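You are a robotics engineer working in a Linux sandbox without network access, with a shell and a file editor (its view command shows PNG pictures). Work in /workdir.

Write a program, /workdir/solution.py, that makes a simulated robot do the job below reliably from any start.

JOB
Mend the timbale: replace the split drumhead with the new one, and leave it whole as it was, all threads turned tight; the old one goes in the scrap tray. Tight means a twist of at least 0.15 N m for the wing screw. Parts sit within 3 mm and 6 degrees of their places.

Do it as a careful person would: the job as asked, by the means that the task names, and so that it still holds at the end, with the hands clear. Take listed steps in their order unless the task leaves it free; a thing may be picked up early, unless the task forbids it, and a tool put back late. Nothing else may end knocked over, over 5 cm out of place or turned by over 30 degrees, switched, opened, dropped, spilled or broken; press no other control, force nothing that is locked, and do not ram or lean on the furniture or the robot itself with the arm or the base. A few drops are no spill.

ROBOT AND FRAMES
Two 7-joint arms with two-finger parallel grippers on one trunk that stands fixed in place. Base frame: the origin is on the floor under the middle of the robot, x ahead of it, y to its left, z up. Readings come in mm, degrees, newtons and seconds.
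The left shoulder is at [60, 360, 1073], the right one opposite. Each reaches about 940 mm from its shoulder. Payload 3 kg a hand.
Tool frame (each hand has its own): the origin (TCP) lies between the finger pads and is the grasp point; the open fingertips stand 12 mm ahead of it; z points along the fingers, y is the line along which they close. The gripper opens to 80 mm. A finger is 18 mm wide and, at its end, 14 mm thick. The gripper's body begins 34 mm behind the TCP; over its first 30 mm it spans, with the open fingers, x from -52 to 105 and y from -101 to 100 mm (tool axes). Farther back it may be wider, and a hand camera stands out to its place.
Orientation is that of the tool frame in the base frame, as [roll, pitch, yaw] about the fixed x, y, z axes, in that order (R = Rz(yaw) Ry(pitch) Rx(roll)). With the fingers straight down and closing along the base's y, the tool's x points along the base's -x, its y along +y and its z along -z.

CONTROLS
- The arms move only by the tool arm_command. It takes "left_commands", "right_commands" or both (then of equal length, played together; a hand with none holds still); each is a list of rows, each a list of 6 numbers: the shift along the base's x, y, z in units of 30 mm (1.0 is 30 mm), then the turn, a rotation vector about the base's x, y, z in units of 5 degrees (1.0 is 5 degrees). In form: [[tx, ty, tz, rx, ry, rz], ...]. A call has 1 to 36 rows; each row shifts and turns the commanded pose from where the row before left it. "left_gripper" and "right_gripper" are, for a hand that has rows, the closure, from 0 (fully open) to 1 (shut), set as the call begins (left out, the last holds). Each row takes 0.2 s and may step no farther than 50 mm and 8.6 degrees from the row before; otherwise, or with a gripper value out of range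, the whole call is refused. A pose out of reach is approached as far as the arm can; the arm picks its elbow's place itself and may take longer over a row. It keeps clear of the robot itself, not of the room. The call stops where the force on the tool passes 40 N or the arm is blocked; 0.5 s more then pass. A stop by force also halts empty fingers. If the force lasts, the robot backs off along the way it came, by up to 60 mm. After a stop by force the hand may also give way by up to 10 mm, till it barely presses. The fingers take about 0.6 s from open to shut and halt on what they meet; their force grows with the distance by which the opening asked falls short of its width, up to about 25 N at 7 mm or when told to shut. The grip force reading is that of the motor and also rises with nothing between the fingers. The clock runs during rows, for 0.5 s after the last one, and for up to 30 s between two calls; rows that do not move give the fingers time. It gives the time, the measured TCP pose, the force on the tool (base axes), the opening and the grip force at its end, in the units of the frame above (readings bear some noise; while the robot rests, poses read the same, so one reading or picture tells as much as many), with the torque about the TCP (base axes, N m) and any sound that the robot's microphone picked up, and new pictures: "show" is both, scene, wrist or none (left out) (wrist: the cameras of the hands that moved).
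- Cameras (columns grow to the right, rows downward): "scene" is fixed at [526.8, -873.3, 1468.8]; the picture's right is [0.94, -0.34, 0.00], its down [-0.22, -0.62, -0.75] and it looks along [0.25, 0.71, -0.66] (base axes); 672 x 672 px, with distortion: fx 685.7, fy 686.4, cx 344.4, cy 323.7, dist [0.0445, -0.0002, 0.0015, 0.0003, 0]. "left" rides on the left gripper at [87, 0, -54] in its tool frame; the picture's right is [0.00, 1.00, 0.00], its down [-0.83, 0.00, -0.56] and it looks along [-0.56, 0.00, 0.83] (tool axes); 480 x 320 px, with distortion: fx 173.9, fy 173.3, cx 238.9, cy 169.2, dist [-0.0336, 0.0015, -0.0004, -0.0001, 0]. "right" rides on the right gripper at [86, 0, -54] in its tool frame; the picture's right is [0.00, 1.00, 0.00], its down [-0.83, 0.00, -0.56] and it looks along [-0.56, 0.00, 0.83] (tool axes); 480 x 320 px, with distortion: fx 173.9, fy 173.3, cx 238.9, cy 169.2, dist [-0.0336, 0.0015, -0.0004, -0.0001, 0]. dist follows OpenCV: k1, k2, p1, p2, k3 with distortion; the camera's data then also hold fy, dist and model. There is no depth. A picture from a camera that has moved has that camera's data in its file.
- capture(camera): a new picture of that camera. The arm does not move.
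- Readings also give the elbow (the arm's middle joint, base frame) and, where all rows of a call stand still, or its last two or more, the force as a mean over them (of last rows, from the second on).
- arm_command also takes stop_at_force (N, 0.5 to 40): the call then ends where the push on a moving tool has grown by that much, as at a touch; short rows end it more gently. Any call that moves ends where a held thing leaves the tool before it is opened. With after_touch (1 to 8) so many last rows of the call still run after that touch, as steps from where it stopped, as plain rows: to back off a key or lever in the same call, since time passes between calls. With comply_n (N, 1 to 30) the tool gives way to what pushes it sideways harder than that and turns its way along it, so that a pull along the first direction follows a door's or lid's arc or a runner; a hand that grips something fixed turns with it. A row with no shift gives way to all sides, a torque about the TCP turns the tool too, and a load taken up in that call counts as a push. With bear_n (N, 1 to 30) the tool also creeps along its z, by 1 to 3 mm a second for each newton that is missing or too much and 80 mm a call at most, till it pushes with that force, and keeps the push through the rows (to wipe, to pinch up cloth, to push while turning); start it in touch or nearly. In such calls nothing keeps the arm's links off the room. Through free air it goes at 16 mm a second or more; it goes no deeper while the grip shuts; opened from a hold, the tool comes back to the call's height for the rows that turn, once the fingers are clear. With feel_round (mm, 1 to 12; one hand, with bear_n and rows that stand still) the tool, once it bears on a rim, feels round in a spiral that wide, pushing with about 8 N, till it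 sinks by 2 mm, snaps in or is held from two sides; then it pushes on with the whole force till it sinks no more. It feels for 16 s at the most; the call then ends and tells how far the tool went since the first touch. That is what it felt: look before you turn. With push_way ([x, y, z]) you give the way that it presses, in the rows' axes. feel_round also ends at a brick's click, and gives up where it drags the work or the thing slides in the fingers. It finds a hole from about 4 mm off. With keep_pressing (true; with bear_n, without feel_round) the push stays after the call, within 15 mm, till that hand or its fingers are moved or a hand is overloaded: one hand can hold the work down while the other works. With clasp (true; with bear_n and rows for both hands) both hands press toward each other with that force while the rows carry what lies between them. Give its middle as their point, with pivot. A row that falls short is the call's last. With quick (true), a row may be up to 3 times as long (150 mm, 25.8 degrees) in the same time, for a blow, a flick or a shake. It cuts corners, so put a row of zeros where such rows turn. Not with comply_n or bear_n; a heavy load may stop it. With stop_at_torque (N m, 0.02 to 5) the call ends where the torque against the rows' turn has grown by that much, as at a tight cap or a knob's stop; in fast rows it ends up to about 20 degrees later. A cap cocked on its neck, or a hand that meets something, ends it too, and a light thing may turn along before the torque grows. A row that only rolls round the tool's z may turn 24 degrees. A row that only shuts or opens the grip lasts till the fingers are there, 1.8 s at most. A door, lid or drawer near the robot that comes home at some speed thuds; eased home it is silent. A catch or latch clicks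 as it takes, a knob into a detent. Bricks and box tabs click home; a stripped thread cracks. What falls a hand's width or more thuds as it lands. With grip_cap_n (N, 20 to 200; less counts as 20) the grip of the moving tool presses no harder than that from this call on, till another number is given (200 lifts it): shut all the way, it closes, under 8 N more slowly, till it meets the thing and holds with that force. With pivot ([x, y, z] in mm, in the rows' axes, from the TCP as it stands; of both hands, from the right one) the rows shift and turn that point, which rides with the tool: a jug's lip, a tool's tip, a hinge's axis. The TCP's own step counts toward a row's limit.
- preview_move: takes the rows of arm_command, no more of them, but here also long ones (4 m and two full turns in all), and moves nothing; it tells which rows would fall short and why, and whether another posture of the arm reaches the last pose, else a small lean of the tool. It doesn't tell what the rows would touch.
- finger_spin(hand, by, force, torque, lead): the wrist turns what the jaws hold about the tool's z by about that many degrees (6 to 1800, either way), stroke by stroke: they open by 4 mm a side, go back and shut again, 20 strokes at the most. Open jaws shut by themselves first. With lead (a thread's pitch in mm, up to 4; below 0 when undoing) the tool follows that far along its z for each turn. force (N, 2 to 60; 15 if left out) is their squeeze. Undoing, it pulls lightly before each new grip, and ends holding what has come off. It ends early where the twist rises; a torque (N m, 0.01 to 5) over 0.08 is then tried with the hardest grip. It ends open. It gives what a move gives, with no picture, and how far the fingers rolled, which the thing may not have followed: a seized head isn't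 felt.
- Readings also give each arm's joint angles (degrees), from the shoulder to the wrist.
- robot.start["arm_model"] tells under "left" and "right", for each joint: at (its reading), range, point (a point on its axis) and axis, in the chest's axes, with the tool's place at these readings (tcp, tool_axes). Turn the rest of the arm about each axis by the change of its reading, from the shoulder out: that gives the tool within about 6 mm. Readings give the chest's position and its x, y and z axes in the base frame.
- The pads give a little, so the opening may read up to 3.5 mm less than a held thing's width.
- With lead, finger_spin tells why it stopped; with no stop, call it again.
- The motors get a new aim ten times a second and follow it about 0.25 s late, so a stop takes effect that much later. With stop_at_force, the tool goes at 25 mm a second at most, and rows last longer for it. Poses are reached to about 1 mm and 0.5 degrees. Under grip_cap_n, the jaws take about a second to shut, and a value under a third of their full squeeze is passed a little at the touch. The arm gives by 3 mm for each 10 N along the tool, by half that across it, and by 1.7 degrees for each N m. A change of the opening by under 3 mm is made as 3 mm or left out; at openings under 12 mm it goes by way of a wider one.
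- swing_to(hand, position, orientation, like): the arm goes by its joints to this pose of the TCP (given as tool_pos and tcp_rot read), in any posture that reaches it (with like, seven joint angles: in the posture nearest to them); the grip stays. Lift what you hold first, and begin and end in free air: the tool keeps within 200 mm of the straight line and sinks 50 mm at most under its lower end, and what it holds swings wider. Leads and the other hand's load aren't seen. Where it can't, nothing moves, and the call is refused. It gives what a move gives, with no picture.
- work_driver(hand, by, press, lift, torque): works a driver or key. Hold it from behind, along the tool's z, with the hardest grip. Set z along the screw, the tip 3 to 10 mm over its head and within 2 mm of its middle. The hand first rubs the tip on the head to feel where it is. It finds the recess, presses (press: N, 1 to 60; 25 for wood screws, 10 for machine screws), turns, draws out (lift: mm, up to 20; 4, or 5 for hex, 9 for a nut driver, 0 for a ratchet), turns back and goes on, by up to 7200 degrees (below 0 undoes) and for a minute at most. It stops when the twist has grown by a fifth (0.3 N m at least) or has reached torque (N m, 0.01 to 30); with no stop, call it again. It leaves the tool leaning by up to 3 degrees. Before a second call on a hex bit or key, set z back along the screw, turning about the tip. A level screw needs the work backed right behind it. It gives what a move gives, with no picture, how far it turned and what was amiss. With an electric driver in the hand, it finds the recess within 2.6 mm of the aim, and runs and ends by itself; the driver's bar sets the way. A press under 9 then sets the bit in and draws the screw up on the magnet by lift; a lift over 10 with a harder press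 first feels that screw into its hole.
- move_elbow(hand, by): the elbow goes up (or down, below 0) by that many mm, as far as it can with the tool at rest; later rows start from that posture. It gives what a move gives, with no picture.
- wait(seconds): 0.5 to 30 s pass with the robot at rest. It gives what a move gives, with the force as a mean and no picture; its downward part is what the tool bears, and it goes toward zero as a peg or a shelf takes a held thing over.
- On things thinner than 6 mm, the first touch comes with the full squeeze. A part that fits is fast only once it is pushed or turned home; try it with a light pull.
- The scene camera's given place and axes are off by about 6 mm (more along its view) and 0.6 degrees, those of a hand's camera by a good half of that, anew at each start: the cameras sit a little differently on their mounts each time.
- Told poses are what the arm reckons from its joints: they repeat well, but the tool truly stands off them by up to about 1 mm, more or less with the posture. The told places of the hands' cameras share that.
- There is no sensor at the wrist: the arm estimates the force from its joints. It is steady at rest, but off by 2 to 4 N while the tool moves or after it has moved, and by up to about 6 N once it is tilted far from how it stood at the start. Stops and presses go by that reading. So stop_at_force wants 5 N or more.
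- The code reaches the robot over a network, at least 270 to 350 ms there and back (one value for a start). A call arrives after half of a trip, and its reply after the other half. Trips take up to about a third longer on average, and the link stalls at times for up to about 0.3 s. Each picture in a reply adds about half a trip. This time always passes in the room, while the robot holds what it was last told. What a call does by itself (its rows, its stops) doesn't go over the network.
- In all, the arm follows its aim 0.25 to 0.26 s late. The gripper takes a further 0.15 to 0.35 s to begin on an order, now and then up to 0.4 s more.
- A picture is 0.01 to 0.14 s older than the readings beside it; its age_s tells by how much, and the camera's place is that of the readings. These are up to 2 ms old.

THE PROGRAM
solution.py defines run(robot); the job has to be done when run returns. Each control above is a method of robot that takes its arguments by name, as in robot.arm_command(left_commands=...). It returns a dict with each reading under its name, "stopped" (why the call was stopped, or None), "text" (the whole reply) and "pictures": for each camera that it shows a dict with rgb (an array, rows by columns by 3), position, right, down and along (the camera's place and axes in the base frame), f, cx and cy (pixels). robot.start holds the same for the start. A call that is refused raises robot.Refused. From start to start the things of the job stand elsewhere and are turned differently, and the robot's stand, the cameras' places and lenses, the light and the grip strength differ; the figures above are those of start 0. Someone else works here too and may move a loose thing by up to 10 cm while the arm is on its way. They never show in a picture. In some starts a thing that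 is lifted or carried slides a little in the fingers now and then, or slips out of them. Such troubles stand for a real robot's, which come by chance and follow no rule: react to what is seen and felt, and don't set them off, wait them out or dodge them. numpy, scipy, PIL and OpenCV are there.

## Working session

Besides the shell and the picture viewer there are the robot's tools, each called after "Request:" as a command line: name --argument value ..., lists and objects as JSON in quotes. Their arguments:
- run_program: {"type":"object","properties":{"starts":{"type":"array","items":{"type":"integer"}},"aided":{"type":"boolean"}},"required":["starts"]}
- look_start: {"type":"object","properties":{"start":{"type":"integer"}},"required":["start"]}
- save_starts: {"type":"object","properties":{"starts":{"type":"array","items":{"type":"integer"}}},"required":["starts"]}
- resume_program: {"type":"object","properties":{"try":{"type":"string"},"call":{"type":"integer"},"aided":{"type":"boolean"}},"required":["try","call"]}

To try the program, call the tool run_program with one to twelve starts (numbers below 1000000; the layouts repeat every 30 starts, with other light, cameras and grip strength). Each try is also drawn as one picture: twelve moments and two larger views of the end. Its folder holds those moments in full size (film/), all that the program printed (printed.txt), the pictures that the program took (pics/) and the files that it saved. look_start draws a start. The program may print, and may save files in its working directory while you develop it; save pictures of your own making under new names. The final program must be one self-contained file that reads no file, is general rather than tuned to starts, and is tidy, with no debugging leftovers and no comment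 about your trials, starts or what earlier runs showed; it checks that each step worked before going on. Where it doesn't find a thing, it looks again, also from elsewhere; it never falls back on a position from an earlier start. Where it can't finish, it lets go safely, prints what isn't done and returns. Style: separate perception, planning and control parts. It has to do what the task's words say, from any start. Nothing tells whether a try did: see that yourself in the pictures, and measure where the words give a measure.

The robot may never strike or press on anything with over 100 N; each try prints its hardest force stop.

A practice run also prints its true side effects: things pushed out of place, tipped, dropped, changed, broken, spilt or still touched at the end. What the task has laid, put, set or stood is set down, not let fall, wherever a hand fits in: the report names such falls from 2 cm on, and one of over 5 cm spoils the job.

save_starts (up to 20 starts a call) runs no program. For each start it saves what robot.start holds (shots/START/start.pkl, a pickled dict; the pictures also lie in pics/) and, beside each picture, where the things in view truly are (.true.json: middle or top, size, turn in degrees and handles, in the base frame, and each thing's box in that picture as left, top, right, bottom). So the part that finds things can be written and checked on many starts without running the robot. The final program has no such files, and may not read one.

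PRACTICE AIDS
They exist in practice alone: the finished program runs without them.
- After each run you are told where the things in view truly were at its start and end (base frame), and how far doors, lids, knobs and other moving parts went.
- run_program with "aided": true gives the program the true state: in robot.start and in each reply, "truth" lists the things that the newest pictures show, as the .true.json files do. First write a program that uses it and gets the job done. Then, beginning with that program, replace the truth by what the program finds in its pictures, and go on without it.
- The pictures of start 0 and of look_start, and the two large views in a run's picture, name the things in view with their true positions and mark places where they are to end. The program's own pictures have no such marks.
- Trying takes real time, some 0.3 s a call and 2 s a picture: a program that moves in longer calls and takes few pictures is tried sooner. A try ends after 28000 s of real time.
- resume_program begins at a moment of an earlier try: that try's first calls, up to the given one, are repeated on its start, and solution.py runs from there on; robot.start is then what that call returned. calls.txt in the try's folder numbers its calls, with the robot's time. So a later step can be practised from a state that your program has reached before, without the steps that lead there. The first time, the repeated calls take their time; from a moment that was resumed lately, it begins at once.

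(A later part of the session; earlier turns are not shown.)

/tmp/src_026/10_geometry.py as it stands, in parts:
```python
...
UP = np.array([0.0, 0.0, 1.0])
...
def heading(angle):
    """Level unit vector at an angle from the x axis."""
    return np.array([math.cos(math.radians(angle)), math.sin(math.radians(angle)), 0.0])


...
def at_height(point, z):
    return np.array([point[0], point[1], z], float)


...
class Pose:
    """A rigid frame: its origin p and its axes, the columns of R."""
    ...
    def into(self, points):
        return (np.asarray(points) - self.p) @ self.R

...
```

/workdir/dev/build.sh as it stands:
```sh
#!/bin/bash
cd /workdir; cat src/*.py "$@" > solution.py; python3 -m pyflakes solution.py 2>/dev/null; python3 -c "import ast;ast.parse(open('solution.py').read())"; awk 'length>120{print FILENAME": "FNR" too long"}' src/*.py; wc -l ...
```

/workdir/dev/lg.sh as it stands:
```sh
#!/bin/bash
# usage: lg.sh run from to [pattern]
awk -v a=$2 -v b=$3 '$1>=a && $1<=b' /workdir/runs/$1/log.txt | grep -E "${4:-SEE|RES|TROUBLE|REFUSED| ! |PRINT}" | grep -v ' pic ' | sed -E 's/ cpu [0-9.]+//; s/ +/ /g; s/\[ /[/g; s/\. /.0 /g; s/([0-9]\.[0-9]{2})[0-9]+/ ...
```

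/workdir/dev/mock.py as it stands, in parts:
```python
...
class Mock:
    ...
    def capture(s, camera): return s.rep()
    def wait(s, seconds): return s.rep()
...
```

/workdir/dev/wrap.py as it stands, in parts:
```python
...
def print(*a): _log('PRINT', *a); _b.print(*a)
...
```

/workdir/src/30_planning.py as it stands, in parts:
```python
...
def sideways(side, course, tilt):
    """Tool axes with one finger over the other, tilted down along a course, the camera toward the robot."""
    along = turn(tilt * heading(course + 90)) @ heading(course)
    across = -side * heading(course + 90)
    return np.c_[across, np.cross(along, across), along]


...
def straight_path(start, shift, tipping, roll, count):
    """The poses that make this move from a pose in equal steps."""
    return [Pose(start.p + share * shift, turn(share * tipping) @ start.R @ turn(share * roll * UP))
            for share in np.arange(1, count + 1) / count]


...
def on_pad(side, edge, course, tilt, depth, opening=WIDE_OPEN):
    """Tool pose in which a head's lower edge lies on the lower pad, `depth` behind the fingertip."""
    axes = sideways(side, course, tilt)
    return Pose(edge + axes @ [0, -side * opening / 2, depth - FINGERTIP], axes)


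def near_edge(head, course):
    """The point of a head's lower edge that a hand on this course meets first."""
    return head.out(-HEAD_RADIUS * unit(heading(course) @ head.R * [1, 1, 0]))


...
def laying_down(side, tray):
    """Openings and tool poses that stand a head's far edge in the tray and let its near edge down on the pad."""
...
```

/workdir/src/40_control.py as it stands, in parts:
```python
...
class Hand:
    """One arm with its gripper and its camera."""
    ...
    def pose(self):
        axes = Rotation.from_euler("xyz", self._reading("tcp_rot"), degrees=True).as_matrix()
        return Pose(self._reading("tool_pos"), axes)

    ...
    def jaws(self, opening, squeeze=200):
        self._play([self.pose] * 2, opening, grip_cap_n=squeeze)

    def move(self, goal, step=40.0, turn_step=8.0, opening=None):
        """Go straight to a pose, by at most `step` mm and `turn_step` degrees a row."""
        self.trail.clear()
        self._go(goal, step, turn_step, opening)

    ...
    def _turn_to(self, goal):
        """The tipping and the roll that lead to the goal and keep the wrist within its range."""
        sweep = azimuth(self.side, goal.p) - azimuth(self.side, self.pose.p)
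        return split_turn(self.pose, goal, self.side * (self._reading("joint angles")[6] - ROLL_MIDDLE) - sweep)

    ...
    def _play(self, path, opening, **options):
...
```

```bash
cd /workdir && W=170 dev/lg.sh 034_start104 262 345 'SEE|TROUBLE|pick_head>(jaws|carry)|seat_head' | sed 's/ q \[.*\] / /; s/DR.*//' | cut -c1-140; for s in 100 101 102 103 105 106 107 108 109; do echo "$s $(grep -E 'pick_head>jaws' runs/034_start$s/log.txt | sed -E 's/.* o ([0-9.]+) .*/\1/' | tr '\n' ' ') $(grep 'SEE locate_head' runs/034_start$s/log.txt | tail -1 | cut -c30-75) $(grep 'SEE locate_shell' runs/034_start$s/log.txt | sed -n 2p| cut -c30-60)"; done
```

```text
 263 727.5 SEE locate_head [824.9 289.3 778.8] yaw 0.0 tilt 0.1 
 268 740.3 SEE locate_head [824.6 289.5 778.1] yaw 0.0 tilt 0.3 
 271 746.9 .0 seat_new_head>pick_head>jaws l [819.0,363.8,833.6] [-107.9,-0.1,-175.7] o 6.2 F [0.9,-1.0,1.0] Tz -0.35 
 272 749.0 .0 pick_head>carry>advance l [819.4,359.9,863.9] [-108.0,-0.1,-175.6] o 6.2 F [0.1,-1.2,2.2] Tz -0.34 
 273 751.0 .0 pick_head>carry>advance l [818.7,359.6,952.5] [-105.3,0.1,-175.8] o 6.2 F [1.2,-1.9,1.5] Tz -0.25 
 274 755.2 .0 bring_head>carry>advance l [739.8,45.9,953.3] [-103.5,-0.1,159.6] o 6.2 F [-1.4,-2.5,0.6] Tz -0.13 
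 275 757.1 .0 bring_head>carry>advance l [737.8,44.8,887.0] [-104.0,-0.2,159.5] o 6.2 F [-1.7,-1.0,1.3] Tz 0.08 
 276 758.9 .0 seat_head>bring_head>advance l [738.5,46.3,869.6] [-104.1,0.0,159.5] o 6.2 F [-1.3,-1.0,1.6] Tz -0.06 
 277 760.6 .0 seat_new_head>seat_head>advance l [740.8,52.0,869.3] [-104.2,0.0,159.5] o 6.2 F [-0.9,-2.5,-0.1] Tz -0.21 
 278 762.2 .0 seat_new_head>seat_head>jaws l [740.8,51.9,869.3] [-104.2,0.0,159.5] o 80.0 F [-0.9,-2.4,0.0] Tz -0.21 
 279 763.8 .0 seat_new_head>seat_head>move l [745.9,68.8,866.8] [-104.2,0.0,159.5] o 80.0 F [-0.3,-3.6,-0.7] Tz -0.22 
 280 765.9 .0 seat_new_head>seat_head>move l [751.5,80.2,929.3] [-103.9,0.2,159.9] o 80.0 F [-0.5,-0.8,0.7] Tz -0.14 
 288 782.2 SEE locate_head [709.0 -32.3 833.4] yaw -0.8 tilt 2.9 
 294 797.4 SEE locate_shell [708.9 -31.4 838.3] yaw -0.9 tilt 0.0 
 294 797.4 TROUBLE the new head does not sit level on the shell seat_new_head>_trouble
 301 814.2 SEE locate_shell [709.1 -31.3 838.3] yaw -0.9 tilt 0.0 
 307 829.5 SEE locate_head [708.6 -32.0 833.5] yaw -0.9 tilt 2.8 
 312 841.0 SEE locate_head [708.4 -32.5 833.3] yaw -0.8 tilt 2.8 
 315 846.9 .0 seat_new_head>pick_head>jaws l [730.5,45.3,887.6] [-105.2,-0.1,164.2] o 6.4 F [-2.2,-1.1,0.7] Tz 0.13 
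 316 848.9 .0 pick_head>carry>advance l [728.9,41.7,917.6] [-105.2,-0.1,164.2] o 6.4 F [1.6,-0.9,1.7] Tz -0.32 
 317 850.4 .0 pick_head>carry>advance l [729.0,41.9,953.7] [-104.9,0.2,164.3] o 6.4 F [0.6,-2.8,2.0] Tz -0.3 
 318 851.6 .0 bring_head>carry>advance l [737.4,45.0,953.6] [-104.0,-0.1,160.0] o 6.4 F [-1.5,-0.1,1.3] Tz -0.15 
 319 853.4 .0 bring_head>carry>advance l [737.4,45.7,887.9] [-104.1,0.0,159.5] o 6.3 F [-1.2,-1.2,-1.3] Tz -0.05 
 320 855.3 .0 seat_head>bring_head>advance l [737.9,46.7,868.8] [-103.8,-0.1,159.5] o 6.2 F [0.7,-2.0,2.6] Tz -0.09 
 321 856.9 .0 seat_new_head>seat_head>advance l [739.7,51.7,869.1] [-103.9,-0.1,159.5] o 6.2 F [1.2,-3.8,2.3] Tz -0.34 
 322 858.5 .0 seat_new_head>seat_head>jaws l [739.7,51.9,868.9] [-103.8,-0.1,159.5] o 79.5 F [1.4,-3.4,2.2] Tz -0.35 
 323 860.1 .0 seat_new_head>seat_head>move l [746.0,67.2,867.0] [-104.2,0.3,159.5] o 79.5 F [-1.1,-1.0,0.9] Tz 0.02 
 324 862.2 .0 seat_new_head>seat_head>move l [751.1,82.0,929.5] [-103.9,-0.1,159.6] o 79.5 F [0.2,-1.1,1.3] Tz -0.17 
 332 878.3 SEE locate_head [709.3 -31.4 830.2] yaw -0.9 tilt 0.2 
 338 893.6 SEE locate_shell [709.4 -31.2 838.3] yaw -0.8 tilt 0.0 
 344 910.2 SEE locate_screw [718.6 319.5 785.4] yaw 17.2 tilt 0.0 
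100 5.9 6.2  [710.8 -30.2 830.9] yaw -0.1 tilt 0.5  cpu 2.4  [711.3 -30.5 839. ] yaw -0.1 t
101 6.1 5.8  [712.3 -79.8 829.7] yaw -0.1 tilt 0.8  cpu 2.1  [711.  -79.9 838.5] yaw 0.0 ti
102 5.9 5.9  [709.2 -28.2 830.6] yaw 0.3 tilt 0.4  cpu 2.4  [709.6 -28.5 839. ] yaw 0.4 ti
103 6.2 6.2  [708.2 -30.  830.3] yaw 0.0 tilt 0.2  cpu 2.5  [709.1 -30.5 839.2] yaw 0.1 ti
105 6.0 6.2  [708.7 -31.7 830.6] yaw 0.4 tilt 0.7  cpu 2.8  [709.3 -31.7 839.9] yaw 0.4 ti
106 5.9 5.9  [710.5 -77.4 829.5] yaw 0.3 tilt 0.7  cpu 2.5  [710.8 -77.7 838.6] yaw 0.3 ti
107 5.9 6.2  [709.   21.5 830.2] yaw 0.4 tilt 0.5  cpu 2.7  [709.5  21.1 839.3] yaw 0.4 ti
108 5.8 6.0  [711.1 -30.5 830.4] yaw -0.6 tilt 0.8  cpu 2.3  [711.  -31.  839.5] yaw -0.6 t
109 5.9 5.9  [710.3 -30.  828.8] yaw -0.4 tilt 0.2  cpu 2.4  [709.7 -30.5 838.4] yaw -0.3 t
```

```bash
cd /workdir && dev/build.sh dev/wrap.py; cp -r src /tmp/src_035
```

```text
1480 solution.py
```

Request:
run_program --starts '[110,111,112,113,114,115,116,117,118,119]' --aided false

```text
start 110: the program ran to its end; ended at 2203 s after 861 calls; force stops 0; side effects: none; picture: runs/035_start110/film.png
truly, at the start (base frame, mm): new drumhead middle [825.0, 190.0, 784.0], turned -90.0 degrees; drum hoop middle [710.0, -130.0, 843.0], turned -90.0 degrees; wing screw middle [780.0, -200.0, 834.0], turned -90.0 degrees; wing screw middle [780.0, -60.0, 834.0], turned -90.0 degrees; wing screw middle [640.0, -60.0, 835.0], turned -90.0 degrees; wing screw middle [640.0, -200.0, 835.0], turned -90.0 degrees; split drumhead middle [710.0, -130.0, 836.0], turned -90.0 degrees; scrap tray top [820.0, -455.0, 753.0], turned -90.0 degrees; timbale shell middle [710.0, -130.0, 794.0], turned -90.0 degrees
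truly, at the end (base frame, mm): new drumhead middle [708.0, -133.0, 835.0], turned -111.0 degrees; drum hoop middle [708.0, -133.0, 843.0], turned -91.0 degrees; wing screw middle [776.0, -203.0, 834.0], turned 53.0 degrees; wing screw middle [779.0, -63.0, 834.0], turned -142.0 degrees; wing screw middle [639.0, -61.0, 834.0], turned 98.0 degrees; wing screw middle [636.0, -201.0, 834.0], turned 169.0 degrees; split drumhead middle [824.0, -452.0, 758.0], turned -135.0 degrees; scrap tray top [820.0, -455.0, 753.0], turned -90.0 degrees; blue synth lead middle [736.0, 455.0, 742.0]
The timbale is mended.

start 111: the program ran to its end; ended at 2448 s after 1035 calls; force stops 0; side effects: none; picture: runs/035_start111/film.png
truly, at the start (base frame, mm): new drumhead middle [825.0, 290.0, 784.0], turned -90.0 degrees; drum hoop middle [710.0, -30.0, 843.0], turned -90.0 degrees; wing screw middle [780.0, -100.0, 834.0], turned -90.0 degrees; wing screw middle [780.0, 40.0, 834.0], turned -90.0 degrees; wing screw middle [640.0, 40.0, 835.0], turned -90.0 degrees; wing screw middle [640.0, -100.0, 835.0], turned -90.0 degrees; split drumhead middle [710.0, -30.0, 836.0], turned -90.0 degrees; scrap tray top [820.0, -355.0, 753.0], turned -90.0 degrees; timbale shell middle [710.0, -30.0, 794.0], turned -90.0 degrees; scrap tray middle [820.0, -355.0, 760.0], turned -90.0 degrees; drum board middle [760.0, -30.0, 759.0], turned -90.0 degrees
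truly, at the end (base frame, mm): new drumhead middle [710.0, -24.0, 835.0], turned -119.0 degrees; drum hoop middle [710.0, -24.0, 843.0], turned -95.0 degrees; wing screw middle [775.0, -100.0, 834.0], turned -5.0 degrees; wing screw middle [786.0, 40.0, 834.0], turned -107.0 degrees; wing screw middle [646.0, 51.0, 834.0], turned 136.0 degrees; wing screw middle [635.0, -89.0, 834.0], turned 178.0 degrees; split drumhead middle [826.0, -350.0, 758.0], turned -135.0 degrees; scrap tray top [821.0, -354.0, 753.0], turned -90.0 degrees; blue synth lead middle [736.0, 555.0, 742.0]
The timbale is mended.

start 112: the program ran to its end; ended at 1018 s after 375 calls; force stops 0; side effects: td shell on the floor; td shell was pushed out of place; td old head was dropped, not set down; td shell was dropped, not set down; picture: runs/035_start112/film.png
truly, at the start (base frame, mm): new drumhead middle [825.0, 290.0, 784.0], turned -90.0 degrees; drum hoop middle [710.0, -30.0, 843.0], turned -90.0 degrees; wing screw middle [780.0, -100.0, 834.0], turned -90.0 degrees; wing screw middle [780.0, 40.0, 834.0], turned -90.0 degrees; wing screw middle [640.0, 40.0, 835.0], turned -90.0 degrees; wing screw middle [640.0, -100.0, 835.0], turned -90.0 degrees; split drumhead middle [710.0, -30.0, 836.0], turned -90.0 degrees; scrap tray top [820.0, -355.0, 753.0], turned -90.0 degrees; timbale shell middle [710.0, -30.0, 794.0], turned -90.0 degrees
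truly, at the end (base frame, mm): new drumhead middle [825.0, 291.0, 784.0], turned -90.0 degrees; drum hoop middle [651.0, 252.0, 790.0], turned -90.0 degrees; wing screw middle [720.0, 182.0, 786.0], turned -30.0 degrees; wing screw middle [719.0, 322.0, 786.0], turned 16.0 degrees; wing screw middle [582.0, 322.0, 781.0], turned 13.0 degrees; wing screw middle [582.0, 182.0, 781.0], turned -24.0 degrees; split drumhead middle [758.0, -324.0, 773.0], turned -118.0 degrees; scrap tray top [834.0, -337.0, 753.0], turned -92.0 degrees; blue synth lead middle [736.0, 555.0, 742.0]
Stopped because the right hand cannot reach its goal. Not done: put the split head in the scrap tray; put the new head on the shell; put the hoop back on; start the screws in their threads; turn the screws tight.

start 113: the program ran to its end; ended at 2420 s after 985 calls; force stops 0; side effects: none; picture: runs/035_start113/film.png
truly, at the start (base frame, mm): new drumhead middle [825.0, 290.0, 784.0], turned -90.0 degrees; drum hoop middle [710.0, -30.0, 843.0], turned -90.0 degrees; wing screw middle [780.0, -100.0, 834.0], turned -90.0 degrees; wing screw middle [780.0, 40.0, 834.0], turned -90.0 degrees; wing screw middle [640.0, 40.0, 835.0], turned -90.0 degrees; wing screw middle [640.0, -100.0, 835.0], turned -90.0 degrees; split drumhead middle [710.0, -30.0, 836.0], turned -90.0 degrees; scrap tray top [820.0, -355.0, 753.0], turned -90.0 degrees; timbale shell middle [710.0, -30.0, 794.0], turned -90.0 degrees; scrap tray middle [820.0, -355.0, 760.0], turned -90.0 degrees; drum board middle [760.0, -30.0, 759.0], turned -90.0 degrees
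truly, at the end (base frame, mm): new drumhead middle [707.0, -40.0, 835.0], turned -119.0 degrees; drum hoop middle [706.0, -39.0, 843.0], turned -95.0 degrees; wing screw middle [771.0, -115.0, 834.0], turned -124.0 degrees; wing screw middle [782.0, 25.0, 834.0], turned -103.0 degrees; wing screw middle [643.0, 36.0, 834.0], turned 136.0 degrees; wing screw middle [631.0, -103.0, 834.0], turned 166.0 degrees; split drumhead middle [829.0, -353.0, 758.0], turned -134.0 degrees; scrap tray top [821.0, -355.0, 753.0], turned -90.0 degrees; blue synth lead middle [736.0, 555.0, 742.0]
The timbale is mended.

start 114: the program ran to its end; ended at 2389 s after 968 calls; force stops 0; side effects: none; picture: runs/035_start114/film.png
truly, at the start (base frame, mm): new drumhead middle [825.0, 190.0, 784.0], turned -90.0 degrees; drum hoop middle [710.0, -130.0, 843.0], turned -90.0 degrees; wing screw middle [780.0, -200.0, 834.0], turned -90.0 degrees; wing screw middle [780.0, -60.0, 834.0], turned -90.0 degrees; wing screw middle [640.0, -60.0, 835.0], turned -90.0 degrees; wing screw middle [640.0, -200.0, 835.0], turned -90.0 degrees; split drumhead middle [710.0, -130.0, 836.0], turned -90.0 degrees; scrap tray top [820.0, -455.0, 753.0], turned -90.0 degrees; timbale shell middle [710.0, -130.0, 794.0], turned -90.0 degrees; drum board middle [760.0, -130.0, 759.0], turned -90.0 degrees
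truly, at the end (base frame, mm): new drumhead middle [713.0, -127.0, 835.0], turned -116.0 degrees; drum hoop middle [714.0, -126.0, 843.0], turned -93.0 degrees; wing screw middle [780.0, -200.0, 834.0], turned 61.0 degrees; wing screw middle [787.0, -61.0, 834.0], turned -146.0 degrees; wing screw middle [647.0, -53.0, 834.0], turned 92.0 degrees; wing screw middle [640.0, -193.0, 834.0], turned 168.0 degrees; split drumhead middle [829.0, -448.0, 758.0], turned -134.0 degrees; scrap tray top [822.0, -453.0, 753.0], turned -90.0 degrees; blue synth lead middle [736.0, 455.0, 742.0]
The timbale is mended.

start 115: the program ran to its end; ended at 2326 s after 920 calls; force stops 0; side effects: none; picture: runs/035_start115/film.png
truly, at the start (base frame, mm): new drumhead middle [825.0, 290.0, 784.0], turned -90.0 degrees; drum hoop middle [710.0, -30.0, 843.0], turned -90.0 degrees; wing screw middle [780.0, -100.0, 834.0], turned -90.0 degrees; wing screw middle [780.0, 40.0, 834.0], turned -90.0 degrees; wing screw middle [640.0, 40.0, 835.0], turned -90.0 degrees; wing screw middle [640.0, -100.0, 835.0], turned -90.0 degrees; split drumhead middle [710.0, -30.0, 836.0], turned -90.0 degrees; scrap tray top [820.0, -355.0, 753.0], turned -90.0 degrees; timbale shell middle [710.0, -30.0, 794.0], turned -90.0 degrees; blue synth lead middle [736.0, 555.0, 742.0]; drum board middle [760.0, -30.0, 759.0], turned -90.0 degrees; scrap tray middle [820.0, -355.0, 760.0], turned -90.0 degrees
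truly, at the end (base frame, mm): new drumhead middle [714.0, -31.0, 835.0], turned -113.0 degrees; drum hoop middle [714.0, -31.0, 843.0], turned -90.0 degrees; wing screw middle [784.0, -100.0, 834.0], turned -108.0 degrees; wing screw middle [783.0, 40.0, 834.0], turned -86.0 degrees; wing screw middle [643.0, 39.0, 834.0], turned -180.0 degrees; wing screw middle [644.0, -101.0, 834.0], turned 142.0 degrees; split drumhead middle [829.0, -349.0, 758.0], turned -134.0 degrees; scrap tray top [821.0, -354.0, 753.0], turned -90.0 degrees; blue synth lead middle [736.0, 555.0, 742.0]
The timbale is mended.

start 116: the program ran to its end; ended at 986 s after 363 calls; force stops 5, the hardest at 45 N; side effects: td shell was pushed out of place; td old head was dropped, not set down; picture: runs/035_start116/film.png
truly, at the start (base frame, mm): new drumhead middle [825.0, 290.0, 784.0], turned -90.0 degrees; drum hoop middle [710.0, -30.0, 843.0], turned -90.0 degrees; wing screw middle [780.0, -100.0, 834.0], turned -90.0 degrees; wing screw middle [780.0, 40.0, 834.0], turned -90.0 degrees; wing screw middle [640.0, 40.0, 835.0], turned -90.0 degrees; wing screw middle [640.0, -100.0, 835.0], turned -90.0 degrees; split drumhead middle [710.0, -30.0, 836.0], turned -90.0 degrees; scrap tray top [820.0, -355.0, 753.0], turned -90.0 degrees; timbale shell middle [710.0, -30.0, 794.0], turned -90.0 degrees; drum board middle [760.0, -30.0, 759.0], turned -90.0 degrees; scrap tray middle [820.0, -355.0, 760.0], turned -90.0 degrees
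truly, at the end (base frame, mm): new drumhead middle [824.0, 290.0, 784.0], turned -90.0 degrees; drum hoop middle [648.0, 255.0, 790.0], turned -90.0 degrees; wing screw middle [717.0, 184.0, 786.0], turned -33.0 degrees; wing screw middle [718.0, 323.0, 786.0], turned 21.0 degrees; wing screw middle [578.0, 324.0, 781.0], turned 12.0 degrees; wing screw middle [580.0, 184.0, 781.0], turned -29.0 degrees; split drumhead middle [791.0, -176.0, 754.0], turned -107.0 degrees; scrap tray top [830.0, -369.0, 753.0], turned -90.0 degrees; timbale shell middle [573.0, -171.0, 791.0], turned 173.0 degrees; blue synth lead middle [736.0, 555.0, 742.0]
Stopped because the right hand met something in its way. Not done: put the split head in the scrap tray; put the new head on the shell; put the hoop back on; start the screws in their threads; turn the screws tight.

start 117: the program ran to its end; ended at 2563 s after 1050 calls; force stops 0; side effects: none; picture: runs/035_start117/film.png
truly, at the start (base frame, mm): new drumhead middle [825.0, 290.0, 784.0], turned -90.0 degrees; drum hoop middle [710.0, -30.0, 843.0], turned -90.0 degrees; wing screw middle [780.0, -100.0, 834.0], turned -90.0 degrees; wing screw middle [780.0, 40.0, 834.0], turned -90.0 degrees; wing screw middle [640.0, 40.0, 835.0], turned -90.0 degrees; wing screw middle [640.0, -100.0, 835.0], turned -90.0 degrees; split drumhead middle [710.0, -30.0, 836.0], turned -90.0 degrees; scrap tray top [820.0, -355.0, 753.0], turned -90.0 degrees; timbale shell middle [710.0, -30.0, 794.0], turned -90.0 degrees; drum board middle [760.0, -30.0, 759.0], turned -90.0 degrees
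truly, at the end (base frame, mm): new drumhead middle [710.0, -26.0, 835.0], turned -114.0 degrees; drum hoop middle [709.0, -27.0, 843.0], turned -91.0 degrees; wing screw middle [779.0, -98.0, 834.0], turned -113.0 degrees; wing screw middle [781.0, 42.0, 834.0], turned -85.0 degrees; wing screw middle [641.0, 44.0, 834.0], turned 136.0 degrees; wing screw middle [639.0, -96.0, 834.0], turned 146.0 degrees; split drumhead middle [827.0, -350.0, 758.0], turned -135.0 degrees; scrap tray top [821.0, -354.0, 753.0], turned -90.0 degrees
The timbale is mended.

start 118: the program ran to its end; ended at 2822 s after 1149 calls; force stops 0; side effects: none; picture: runs/035_start118/film.png
truly, at the start (base frame, mm): new drumhead middle [825.0, 290.0, 784.0], turned -90.0 degrees; drum hoop middle [710.0, -30.0, 843.0], turned -90.0 degrees; wing screw middle [780.0, -100.0, 834.0], turned -90.0 degrees; wing screw middle [780.0, 40.0, 834.0], turned -90.0 degrees; wing screw middle [640.0, 40.0, 835.0], turned -90.0 degrees; wing screw middle [640.0, -100.0, 835.0], turned -90.0 degrees; split drumhead middle [710.0, -30.0, 836.0], turned -90.0 degrees; scrap tray top [820.0, -355.0, 753.0], turned -90.0 degrees; timbale shell middle [710.0, -30.0, 794.0], turned -90.0 degrees; drum board middle [760.0, -30.0, 759.0], turned -90.0 degrees; scrap tray middle [820.0, -355.0, 760.0], turned -90.0 degrees
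truly, at the end (base frame, mm): new drumhead middle [715.0, -34.0, 835.0], turned -116.0 degrees; drum hoop middle [716.0, -34.0, 843.0], turned -93.0 degrees; wing screw middle [783.0, -107.0, 834.0], turned -120.0 degrees; wing screw middle [790.0, 33.0, 834.0], turned -102.0 degrees; wing screw middle [650.0, 40.0, 834.0], turned 136.0 degrees; wing screw middle [643.0, -100.0, 834.0], turned 168.0 degrees; split drumhead middle [828.0, -348.0, 758.0], turned -134.0 degrees; scrap tray top [821.0, -355.0, 753.0], turned -90.0 degrees
The timbale is mended.

start 119: the program ran to its end; ended at 2603 s after 1070 calls; force stops 0; side effects: none; picture: runs/035_start119/film.png
truly, at the start (base frame, mm): new drumhead middle [825.0, 290.0, 784.0], turned -90.0 degrees; drum hoop middle [710.0, -30.0, 843.0], turned -90.0 degrees; wing screw middle [780.0, -100.0, 834.0], turned -90.0 degrees; wing screw middle [780.0, 40.0, 834.0], turned -90.0 degrees; wing screw middle [640.0, 40.0, 835.0], turned -90.0 degrees; wing screw middle [640.0, -100.0, 835.0], turned -90.0 degrees; split drumhead middle [710.0, -30.0, 836.0], turned -90.0 degrees; scrap tray top [820.0, -355.0, 753.0], turned -90.0 degrees; timbale shell middle [710.0, -30.0, 794.0], turned -90.0 degrees
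truly, at the end (base frame, mm): new drumhead middle [712.0, -24.0, 835.0], turned -112.0 degrees; drum hoop middle [712.0, -24.0, 843.0], turned -88.0 degrees; wing screw middle [784.0, -93.0, 834.0], turned -99.0 degrees; wing screw middle [781.0, 47.0, 834.0], turned -80.0 degrees; wing screw middle [641.0, 44.0, 834.0], turned 141.0 degrees; wing screw middle [644.0, -96.0, 834.0], turned 143.0 degrees; split drumhead middle [828.0, -351.0, 758.0], turned -134.0 degrees; scrap tray top [821.0, -354.0, 753.0], turned -90.0 degrees; blue synth lead middle [736.0, 555.0, 742.0]
The timbale is mended.
```

```bash
cd /workdir; for s in 112 116; do echo == $s; W=200 dev/lg.sh 035_start$s 225 380 'SEE|TROUBLE| ! |pick_head|bring_head|lay_head' | sed 's/ q \[.*\] / /; s/DR.*//; s/ Tz [-0-9.]*//; s/scrap_old_head>//; s/>_trouble//' | cut -c1-150 | head -42; done
```

```text
== 112
 227 671.9 SEE locate_head [708.7 -29.1 830.5] yaw -0.6 tilt 0.7 
 228 675.8 .0 swing>rise>move r [707.1,-30.0,1020.7] [-179.9,0.2,-5.4] o 79.6 F [1.0,0.4,1.0] 
 229 679.2 .0 pick_head>swing r [704.3,-152.1,1019.7] [105.0,0.0,178.0] o 79.6 F [-2.0,-2.8,3.5] 
 230 681.1 .0 pick_head>advance r [704.4,-152.0,908.1] [105.0,0.1,178.2] o 79.6 F [-2.7,-3.2,5.0] 
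 231 682.7 .0 pick_head>advance r [704.9,-131.4,867.7] [105.0,0.1,177.8] o 79.6 F [-0.9,-4.4,3.4] 
 232 682.7 SEE locate_head [708.2 -30.2 829.6] yaw -0.6 tilt 0.2 
 233 685.5 .0 pick_head>advance r [705.9,-111.7,867.8] [105.0,0.1,177.7] o 79.6 F [-2.9,-4.1,4.2] 
 234 686.9 .0 pick_head>advance r [705.6,-111.2,879.7] [105.1,-0.4,178.2] o 79.6 F [-2.6,-3.1,1.7] 
 235 688.6 .0 pick_head>jaws r [705.6,-110.8,880.0] [105.1,-0.4,178.2] o 5.8 F [-2.7,-2.4,1.3] 
 236 690.6 .0 pick_head>carry>advance r [705.1,-106.7,910.0] [105.1,-0.4,178.2] o 5.8 F [-1.9,-3.7,2.1] 
 237 692.1 .0 pick_head>carry>advance r [704.9,-106.8,954.2] [105.1,0.0,178.2] o 5.8 F [-1.1,-3.0,3.4] 
 238 695.7 ! bring_head>carry>advance r [761.2,-381.4,954.0] [118.8,-0.3,139.1] o 0.0 F [-1.8,0.6,3.1] stopped in row 15 (right hand): the held thing 
 238 695.7 TROUBLE the right hand met something in its way lay_head_in_tray>bring_head>carry>advance>_check_arrival
 249 722.1 SEE locate_tray [817.8 -354.2 771.4] yaw -0.0 tilt 0.0 
 255 732.8 SEE locate_head None 
 261 747.0 SEE find_head [728.2 -62.3 706.5] yaw 0.0 tilt 2.6 
 268 761.1 SEE locate_head None 
 274 776.0 SEE find_head [682.8 -109.1 707.9] yaw 0.0 tilt 2.7 
 281 790.1 SEE locate_head None 
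 287 804.1 SEE find_head [627.2 -155.4 709.7] yaw -0.0 tilt 2.6 
 294 816.7 SEE locate_head None 
 294 816.7 TROUBLE the split head cannot be made out measure
 297 827.1 SEE locate_tray [817.7 -356.7 771.4] yaw 0.5 tilt 0.0 
 303 837.6 SEE find_head [585.9 -227.0 705.9] yaw -0.1 tilt 4.1 
 310 851.0 SEE locate_head None 
 313 859.1 ! swing>rise>move r [584.6,-225.2,1021.5] [179.9,-0.2,-4.7] o 79.6 F [-0.6,0.8,0.2] heard: thud 
 316 866.2 SEE find_head [743.6 -344.2 765.5] yaw -0.0 tilt 8.9 
 323 883.1 SEE locate_head [745.0 -343.4 768.0 ] yaw 0.0 tilt 9.7 
 324 888.6 .0 swing>rise>move r [743.3,-344.8,1020.0] [179.9,0.0,-5.5] o 79.6 F [-0.9,-0.5,0.1] 
 325 892.7 .0 pick_head>swing r [741.2,-449.6,1020.7] [123.0,0.0,178.2] o 79.6 F [-3.2,-2.5,1.8] 
 326 895.2 .0 pick_head>advance r [741.2,-450.9,839.9] [122.9,0.1,177.9] o 79.6 F [-1.9,-3.4,3.3] 
 327 896.8 .0 pick_head>advance r [744.0,-434.5,812.3] [123.9,0.3,177.7] o 76.0 F [-7.9,-8.1,28.9] 
 327 896.8 TROUBLE the right hand cannot reach its goal pick_head>advance>_check_arrival
 328 899.5 TROUBLE the right hand cannot reach its goal back_out>_check_arrival
 332 909.7 SEE locate_tray [823.0 -348.6 771.4] yaw -0.1 tilt 0.0 
 338 919.8 SEE locate_head [748.2 -338.3 768.0 ] yaw 0.0 tilt 9.9 
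 339 925.3 .0 swing>rise>move r [744.6,-342.2,1020.3] [180.0,-0.1,-5.2] o 79.6 F [-1.6,-1.2,-1.2] 
 340 929.5 .0 pick_head>swing r [744.2,-445.1,1020.1] [123.1,-0.1,178.1] o 79.6 F [-3.6,-2.4,0.9] 
 341 932.0 .0 pick_head>advance r [744.4,-444.4,840.1] [123.0,0.0,177.9] o 79.6 F [-1.4,-2.1,2.1] 
 342 933.6 .0 pick_head>advance r [748.5,-430.5,812.3] [124.0,0.5,177.7] o 76.3 F [-2.6,-8.4,26.9] 
 342 933.6 TROUBLE the right hand cannot reach its goal pick_head>advance>_check_arrival
 343 936.1 TROUBLE the right hand cannot reach its goal back_out>_check_arrival
== 116
 227 670.1 SEE locate_head [709.7 -30.1 830.5] yaw -0.3 tilt 0.7 
 228 674.2 .0 swing>rise>move r [710.3,-30.0,1020.6] [179.8,-0.1,-4.9] o 79.8 F [0.0,-0.8,-1.7] 
 229 677.6 .0 pick_head>swing r [705.7,-153.0,1019.9] [104.8,0.0,177.9] o 79.8 F [-0.6,-2.1,-2.6] 
 230 679.5 .0 pick_head>advance r [704.6,-152.4,907.7] [105.1,0.1,178.2] o 79.8 F [0.5,-3.9,-0.4] 
 231 681.2 .0 pick_head>advance r [706.6,-133.3,868.2] [105.2,0.1,178.2] o 79.8 F [0.6,-4.3,-2.0] 
 232 681.2 SEE locate_head [708.4 -31.0 829.2] yaw -0.3 tilt 0.4 
 233 684.1 .0 pick_head>advance r [705.0,-112.1,867.6] [104.8,-0.2,177.7] o 79.8 F [0.2,-3.5,-3.4] 
 234 685.6 .0 pick_head>advance r [705.3,-111.2,879.8] [105.2,0.0,178.2] o 79.8 F [1.0,-2.7,-3.9] 
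 235 687.5 .0 pick_head>jaws r [705.4,-111.3,879.7] [105.1,0.0,178.2] o 5.9 F [0.9,-2.6,-3.8] 
 236 689.6 .0 pick_head>carry>advance r [705.5,-107.5,910.5] [105.3,0.0,178.2] o 5.9 F [-0.1,-2.7,-3.3] 
 237 691.1 .0 pick_head>carry>advance r [705.8,-107.0,953.8] [104.8,0.1,177.9] o 5.9 F [0.2,-2.5,-3.5] 
 238 693.5 ! bring_head>carry>advance r [736.4,-259.0,954.4] [113.8,-1.7,156.9] o 0.0 F [-0.4,-1.1,-2.1] stopped in row 9 (right hand): the held thing
 238 693.5 TROUBLE the right hand met something in its way lay_head_in_tray>bring_head>carry>advance>_check_arrival
 249 719.2 SEE locate_tray [820.1 -358.9 771.5] yaw 1.3 tilt 0.0 
 255 730.0 SEE locate_head None 
 261 742.6 SEE find_head [730.0 -61.0 706.9] yaw 0.0 tilt 2.8 
 268 757.8 SEE locate_head None 
 274 773.6 SEE find_head [685.0 -104.7 707.6] yaw 0.0 tilt 3.0 
 281 788.5 SEE locate_head None 
 287 803.7 SEE find_head [629.9 -149.5 709.4] yaw -0.0 tilt 3.1 
 289 810.3 ! measure>survey>move r [626.3,-153.0,840.2] [-179.8,-0.7,179.7] o 80.0 F [-1.3,-1.0,-0.4] stopped in row 8 (right hand): the force on the 
 289 810.3 TROUBLE the right hand met something in its way measure>survey>move>_check_arrival
 292 815.7 SEE locate_tray [820.7 -360.9 771.5] yaw 1.0 tilt 0.0 
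 298 826.3 SEE locate_head None 
 304 841.2 SEE find_head [788.1 -181.3 745.3] yaw -0.0 tilt 1.3 
 311 856.4 SEE locate_head [790.0 -176.7 749.5] yaw 0.0 tilt 0.9 
 312 861.5 .0 swing>rise>move r [786.8,-180.3,1020.5] [179.8,0.1,-5.0] o 79.8 F [-1.1,0.1,-1.0] 
 313 865.6 .0 pick_head>swing r [786.0,-283.1,1020.3] [123.0,-0.1,177.9] o 79.8 F [-0.8,-2.4,-2.0] 
 314 868.0 .0 pick_head>advance r [786.5,-283.1,822.3] [123.0,0.1,178.0] o 79.8 F [0.4,-1.8,-0.7] 
 315 870.0 ! pick_head>advance r [793.3,-273.0,802.5] [130.1,0.1,176.5] o 79.8 F [0.4,-0.9,-1.0] stopped in row 4 (right hand): the force on the tool
 315 870.0 TROUBLE the right hand met something in its way pick_head>advance>_check_arrival
 320 881.7 SEE locate_tray [825.0 -365.3 771.5] yaw 0.6 tilt 0.0 
 326 892.0 SEE locate_head [790.4 -175.0 749.1] yaw 0.0 tilt 1.1 
 327 897.4 .0 swing>rise>move r [790.0,-175.9,1019.6] [179.9,0.2,-5.2] o 79.8 F [-1.7,-0.3,-1.0] 
 328 901.5 .0 pick_head>swing r [787.2,-282.0,1020.5] [122.9,-0.3,177.8] o 79.8 F [-1.1,-2.7,-1.1] 
 329 904.0 .0 pick_head>advance r [786.3,-281.7,820.7] [122.9,0.5,178.3] o 79.8 F [0.8,-2.3,0.1] 
 330 906.0 ! pick_head>advance r [792.8,-271.2,802.8] [129.9,-0.2,176.6] o 79.8 F [0.4,-3.0,0.0] stopped in row 4 (right hand): the force on the tool
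 330 906.0 TROUBLE the right hand met something in its way pick_head>advance>_check_arrival
 335 918.1 SEE locate_tray [827.0 -368.4 771.5] yaw 0.4 tilt 0.0 
 341 928.2 SEE locate_head [790.1 -174.9 749.1] yaw 0.0 tilt 1.3 
 342 933.8 .0 swing>rise>move r [790.8,-175.5,1019.6] [-179.9,0.1,-5.1] o 79.8 F [-0.3,-0.2,0.7] 
 343 937.9 .0 pick_head>swing r [786.3,-281.4,1020.1] [123.0,0.1,178.1] o 79.8 F [0.1,-1.9,-2.1] 
```

View /workdir/runs/035_start112/film.png

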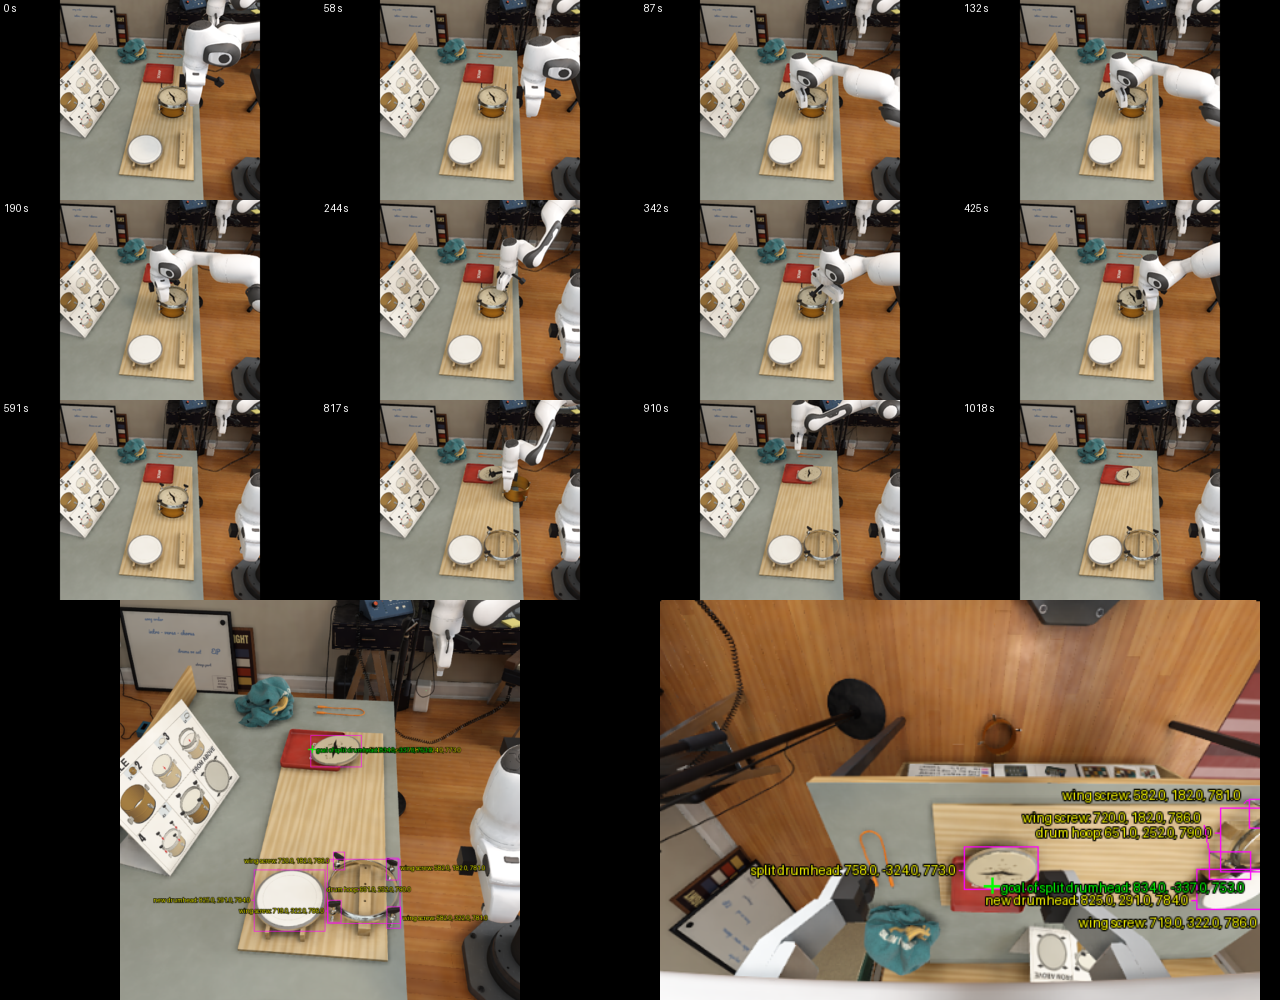

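```bash
cd /workdir && cat > dev/x4.py <<'EOF'

def run(robot):
    Hand._view = lambda s, r: None
    hand = Hand(robot, 'right')
    def st(tag):
        T = [t for t in robot.capture(camera='right')['truth'] if t['name'] == 'split drumhead']
        if not T: print(tag, 'unseen', hand.opening); return
        loc = hand.pose.into(np.array(T[0]['centre'], float))
        print(tag, 'o', hand.opening, 'depth %.1f x %.1f y %.1f tilt %s' % (96 - loc[2], loc[0], loc[1], T[0]['tilt']))
    st('shut')
    hand.move(hand.pose + 4 * heading(88) + 30 * UP, 6, 4); st('lift')
    hand.move(Pose(at_height(hand.pose.p, 954), sideways(-1, 88, 15)), 15, 4); st('high')
    goal = laying_down(-1, Pose([818, -355, 771]))[0][1]; goal = Pose(at_height(goal.p, 954), goal.R)
    start = hand.pose; tipping, roll = hand._turn_to(goal)
    path = [start] + straight_path(start, goal.p - start.p, tipping, roll, 15)
    for k in range(5):
        hand._play(path[3 * k:3 * k + 4], None); st('part%d' % k)
    for k in range(3): robot.wait(seconds=3); st('wait')
EOF
dev/build.sh dev/x4.py; for d in runs/021_start* runs/034_* runs/035_*; do echo -n "$(basename $d | sed s/_start/:/)=$(grep -E 'pick_head>jaws' $d/log.txt | sed -E 's/.* o ([0-9.]+) .*/\1/' | head -2 | tr '\n' '/') "; done
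```

```text
1433 solution.py
021:19=6.0/6.2/ 021:20=5.8/0.0/ 021:22=5.7/6.1/ 021:23=6.0/6.2/ 021:24=5.8/6.1/ 021:25=5.8/6.1/ 021:26=6.0/6.2/ 021:27=5.7/0.0/ 021:28=5.8/6.1/ 021:29=6.1/6.3/ 034:100=5.9/6.2/ 034:101=6.1/5.8/ 034:102=5.9/5.9/ 034:103=6.2/6.2/ 034:104=5.9/6.2/ 034:105=6.0/6.2/ 034:106=5.9/5.9/ 034:107=5.9/6.2/ 034:108=5.8/6.0/ 034:109=5.9/5.9/ 035:110=5.8/5.8/ 035:111=5.9/6.2/ 035:112=5.8/ 035:113=5.9/5.9/ 035:114=6.1/5.8/ 035:115=5.9/10.1/ 035:116=5.9/ 035:117=5.9/10.2/ 035:118=5.8/10.2/ 035:119=6.1/10.4/ 
```

Request:
resume_program --try "035_start116" --call 235 --aided true

```text
start 116: the program ran to its end; ended at 717 s after 21 calls; force stops 0; side effects: td old head was dropped, not set down; picture: runs/036_start116/film.png
truly, at the start (base frame, mm): new drumhead middle [825.0, 290.0, 784.0], turned -90.0 degrees; drum hoop middle [710.0, -30.0, 843.0], turned -90.0 degrees; wing screw middle [780.0, -100.0, 834.0], turned -90.0 degrees; wing screw middle [780.0, 40.0, 834.0], turned -90.0 degrees; wing screw middle [640.0, 40.0, 835.0], turned -90.0 degrees; wing screw middle [640.0, -100.0, 835.0], turned -90.0 degrees; split drumhead middle [710.0, -30.0, 836.0], turned -90.0 degrees; scrap tray top [820.0, -355.0, 753.0], turned -90.0 degrees; timbale shell middle [710.0, -30.0, 794.0], turned -90.0 degrees; drum board middle [760.0, -30.0, 759.0], turned -90.0 degrees; scrap tray middle [820.0, -355.0, 760.0], turned -90.0 degrees
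truly, at the end (base frame, mm): new drumhead middle [825.0, 290.0, 784.0], turned -90.0 degrees; drum hoop middle [649.0, 254.0, 790.0], turned -90.0 degrees; wing screw middle [718.0, 183.0, 786.0], turned -33.0 degrees; wing screw middle [718.0, 323.0, 786.0], turned 21.0 degrees; wing screw middle [579.0, 323.0, 781.0], turned 12.0 degrees; wing screw middle [580.0, 183.0, 781.0], turned -29.0 degrees; split drumhead middle [760.0, -179.0, 784.0], turned -109.0 degrees; scrap tray top [820.0, -357.0, 753.0], turned -90.0 degrees; scrap tray middle [820.0, -357.0, 760.0], turned -90.0 degrees; orange synth plug middle [838.0, -594.0, 745.0], turned -46.0 degrees; orange synth lead middle [735.0, -615.0, 742.0]; orange synth plug middle [838.0, -636.0, 745.0], turned -77.0 degrees; teal band t-shirt middle [1037.0, -589.0, 784.0], its own corners (two of the hem, then the upper outer ends) [[1045.0, -682.0, 743.0], [1019.0, -578.0, 742.0], [1166.0, -669.0, 752.0], [978.0, -657.0, 741.0]], the middle of its top edge [1069.0, -479.0, 745.0], 12% lying open; timbale shell middle [710.0, -31.0, 794.0], turned -90.0 degrees; blue synth lead middle [736.0, 555.0, 742.0]
shut o 5.9 depth 4.4 x -1.8 y -0.7 tilt 17
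lift o 5.9 depth 3.0 x -1.2 y -0.5 tilt 17
high o 5.9 depth 3.7 x -2.4 y -0.9 tilt 16
part0 o 5.9 depth 4.1 x -2.4 y -0.6 tilt 20
part1 o 0.0 depth -19.6 x -17.8 y -136.6 tilt 20
part2 o 0.0 depth -72.6 x 29.5 y -109.3 tilt 20
part3 o 0.0 depth -108.0 x 92.2 y -87.3 tilt 20
part4 o 0.0 depth -126.1 x 165.9 y -69.4 tilt 20
wait o 0.0 depth -126.1 x 165.9 y -69.4 tilt 20
wait o 0.0 depth -126.1 x 165.9 y -69.4 tilt 20
wait o 0.0 depth -126.1 x 165.9 y -69.4 tilt 20
```

```bash
cd /workdir && python3 - <<'EOF'
s=open('dev/x4.py').read()
s=s.replace("    st('shut')\n","""    edge = near_edge(Pose([708.4, -31, 829.2]), 88)
    hand.move(on_pad(-1, edge - 2.5 * UP, 88, 15, 6), 4); hand.move(on_pad(-1, edge + 10 * UP, 88, 15, 6), 5.2); st('raised')
    hand.move(on_pad(-1, edge + 10 * UP, 88, 15, 15), 5.2); st('deeper')
    hand.jaws(0); st('shut')
""").replace("for k in range(3): robot.wait","for k in range(1): robot.wait")
open('dev/x5.py','w').write(s)
EOF
dev/build.sh dev/x5.py; W=200 dev/lg.sh 035_start115 258 320 'SEE locate_head|TROUBLE|pick_head>(jaws|advance)' | sed 's/ q \[.*\] / /; s/DR.*//; s/ Tz [-0-9.]*//; s/seat_new_head>//; s/>_trouble//' | cut -c1-130 | head -18;  W=200 dev/lg.sh 035_start111 258 280 'SEE locate_head|TROUBLE|pick_head>(jaws|advance)' | sed 's/ q \[.*\] / /; s/DR.*//; s/ Tz [-0-9.]*//; s/seat_new_head>//; s/>_trouble//' | cut -c1-130 | head -8
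```

```text
1436 solution.py
 271 756.5 SEE locate_head [824.7 291.6 777.8] yaw 0.0 tilt 0.9 
 274 768.9 .0 pick_head>advance l [818.7,398.1,848.3] [-122.9,0.0,-176.7] o 79.9 F [2.9,1.1,3.4] 
 275 770.5 .0 pick_head>advance l [820.0,378.3,809.7] [-123.4,0.1,-176.2] o 79.9 F [1.9,1.2,3.7] 
 276 770.5 SEE locate_head [824.6 290.1 778.8] yaw 0.0 tilt 0.5 
 277 773.4 .0 pick_head>advance l [820.0,354.5,811.2] [-122.9,-0.1,-176.7] o 79.9 F [3.3,0.9,2.7] 
 278 775.2 .0 pick_head>advance l [819.9,364.7,834.1] [-107.9,0.1,-176.6] o 79.9 F [2.2,1.1,3.4] 
 279 777.0 .0 pick_head>jaws l [819.7,364.5,834.0] [-107.6,0.2,-176.6] o 10.1 F [2.3,1.1,4.5] 
 279 777.0 TROUBLE the fingers do not hold a drumhead by its ring pick_head
 297 819.4 SEE locate_head [825.0 284.5 778.0 ] yaw 0.0 tilt 0.7 
 300 831.8 .0 pick_head>advance l [818.1,390.9,849.8] [-122.9,0.1,-176.3] o 80.1 F [2.5,0.9,3.6] 
 301 833.4 .0 pick_head>advance l [819.6,370.5,810.6] [-122.9,0.1,-176.3] o 80.1 F [2.5,-0.5,3.5] 
 302 833.4 SEE locate_head [825.1 283.2 778.7] yaw 0.0 tilt 0.4 
 303 836.2 .0 pick_head>advance l [821.1,348.1,810.1] [-123.1,-0.2,-176.6] o 80.1 F [2.5,0.8,3.9] 
 304 838.2 .0 pick_head>advance l [820.3,357.4,833.7] [-108.4,-0.2,-176.6] o 80.1 F [3.9,0.3,4.5] 
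 305 839.8 .0 pick_head>jaws l [820.6,357.6,834.2] [-108.4,-0.1,-176.5] o 6.2 F [4.0,0.3,4.9] 
 271 755.7 SEE locate_head [825.5 291.9 780.6] yaw 0.0 tilt 0.7 
 274 767.4 .0 pick_head>advance l [818.4,398.8,854.8] [-121.6,0.0,-175.8] o 80.0 F [1.7,-3.3,-0.8] 
 275 769.0 .0 pick_head>advance l [819.3,379.6,814.2] [-121.6,0.0,-175.8] o 80.0 F [1.2,-3.7,0.2] 
 276 769.0 SEE locate_head [824.8 291.2 778.4] yaw -0.0 tilt 0.6 
 277 772.1 .0 pick_head>advance l [820.4,355.2,810.2] [-122.6,0.0,-176.3] o 80.0 F [1.0,-3.1,-0.6] 
 278 773.9 .0 pick_head>advance l [819.3,365.9,833.3] [-108.5,0.1,-175.8] o 80.0 F [1.0,-4.2,-2.3] 
 279 776.0 .0 pick_head>jaws l [819.2,366.0,833.0] [-108.5,0.1,-175.7] o 6.2 F [0.9,-4.0,-2.1] 
```

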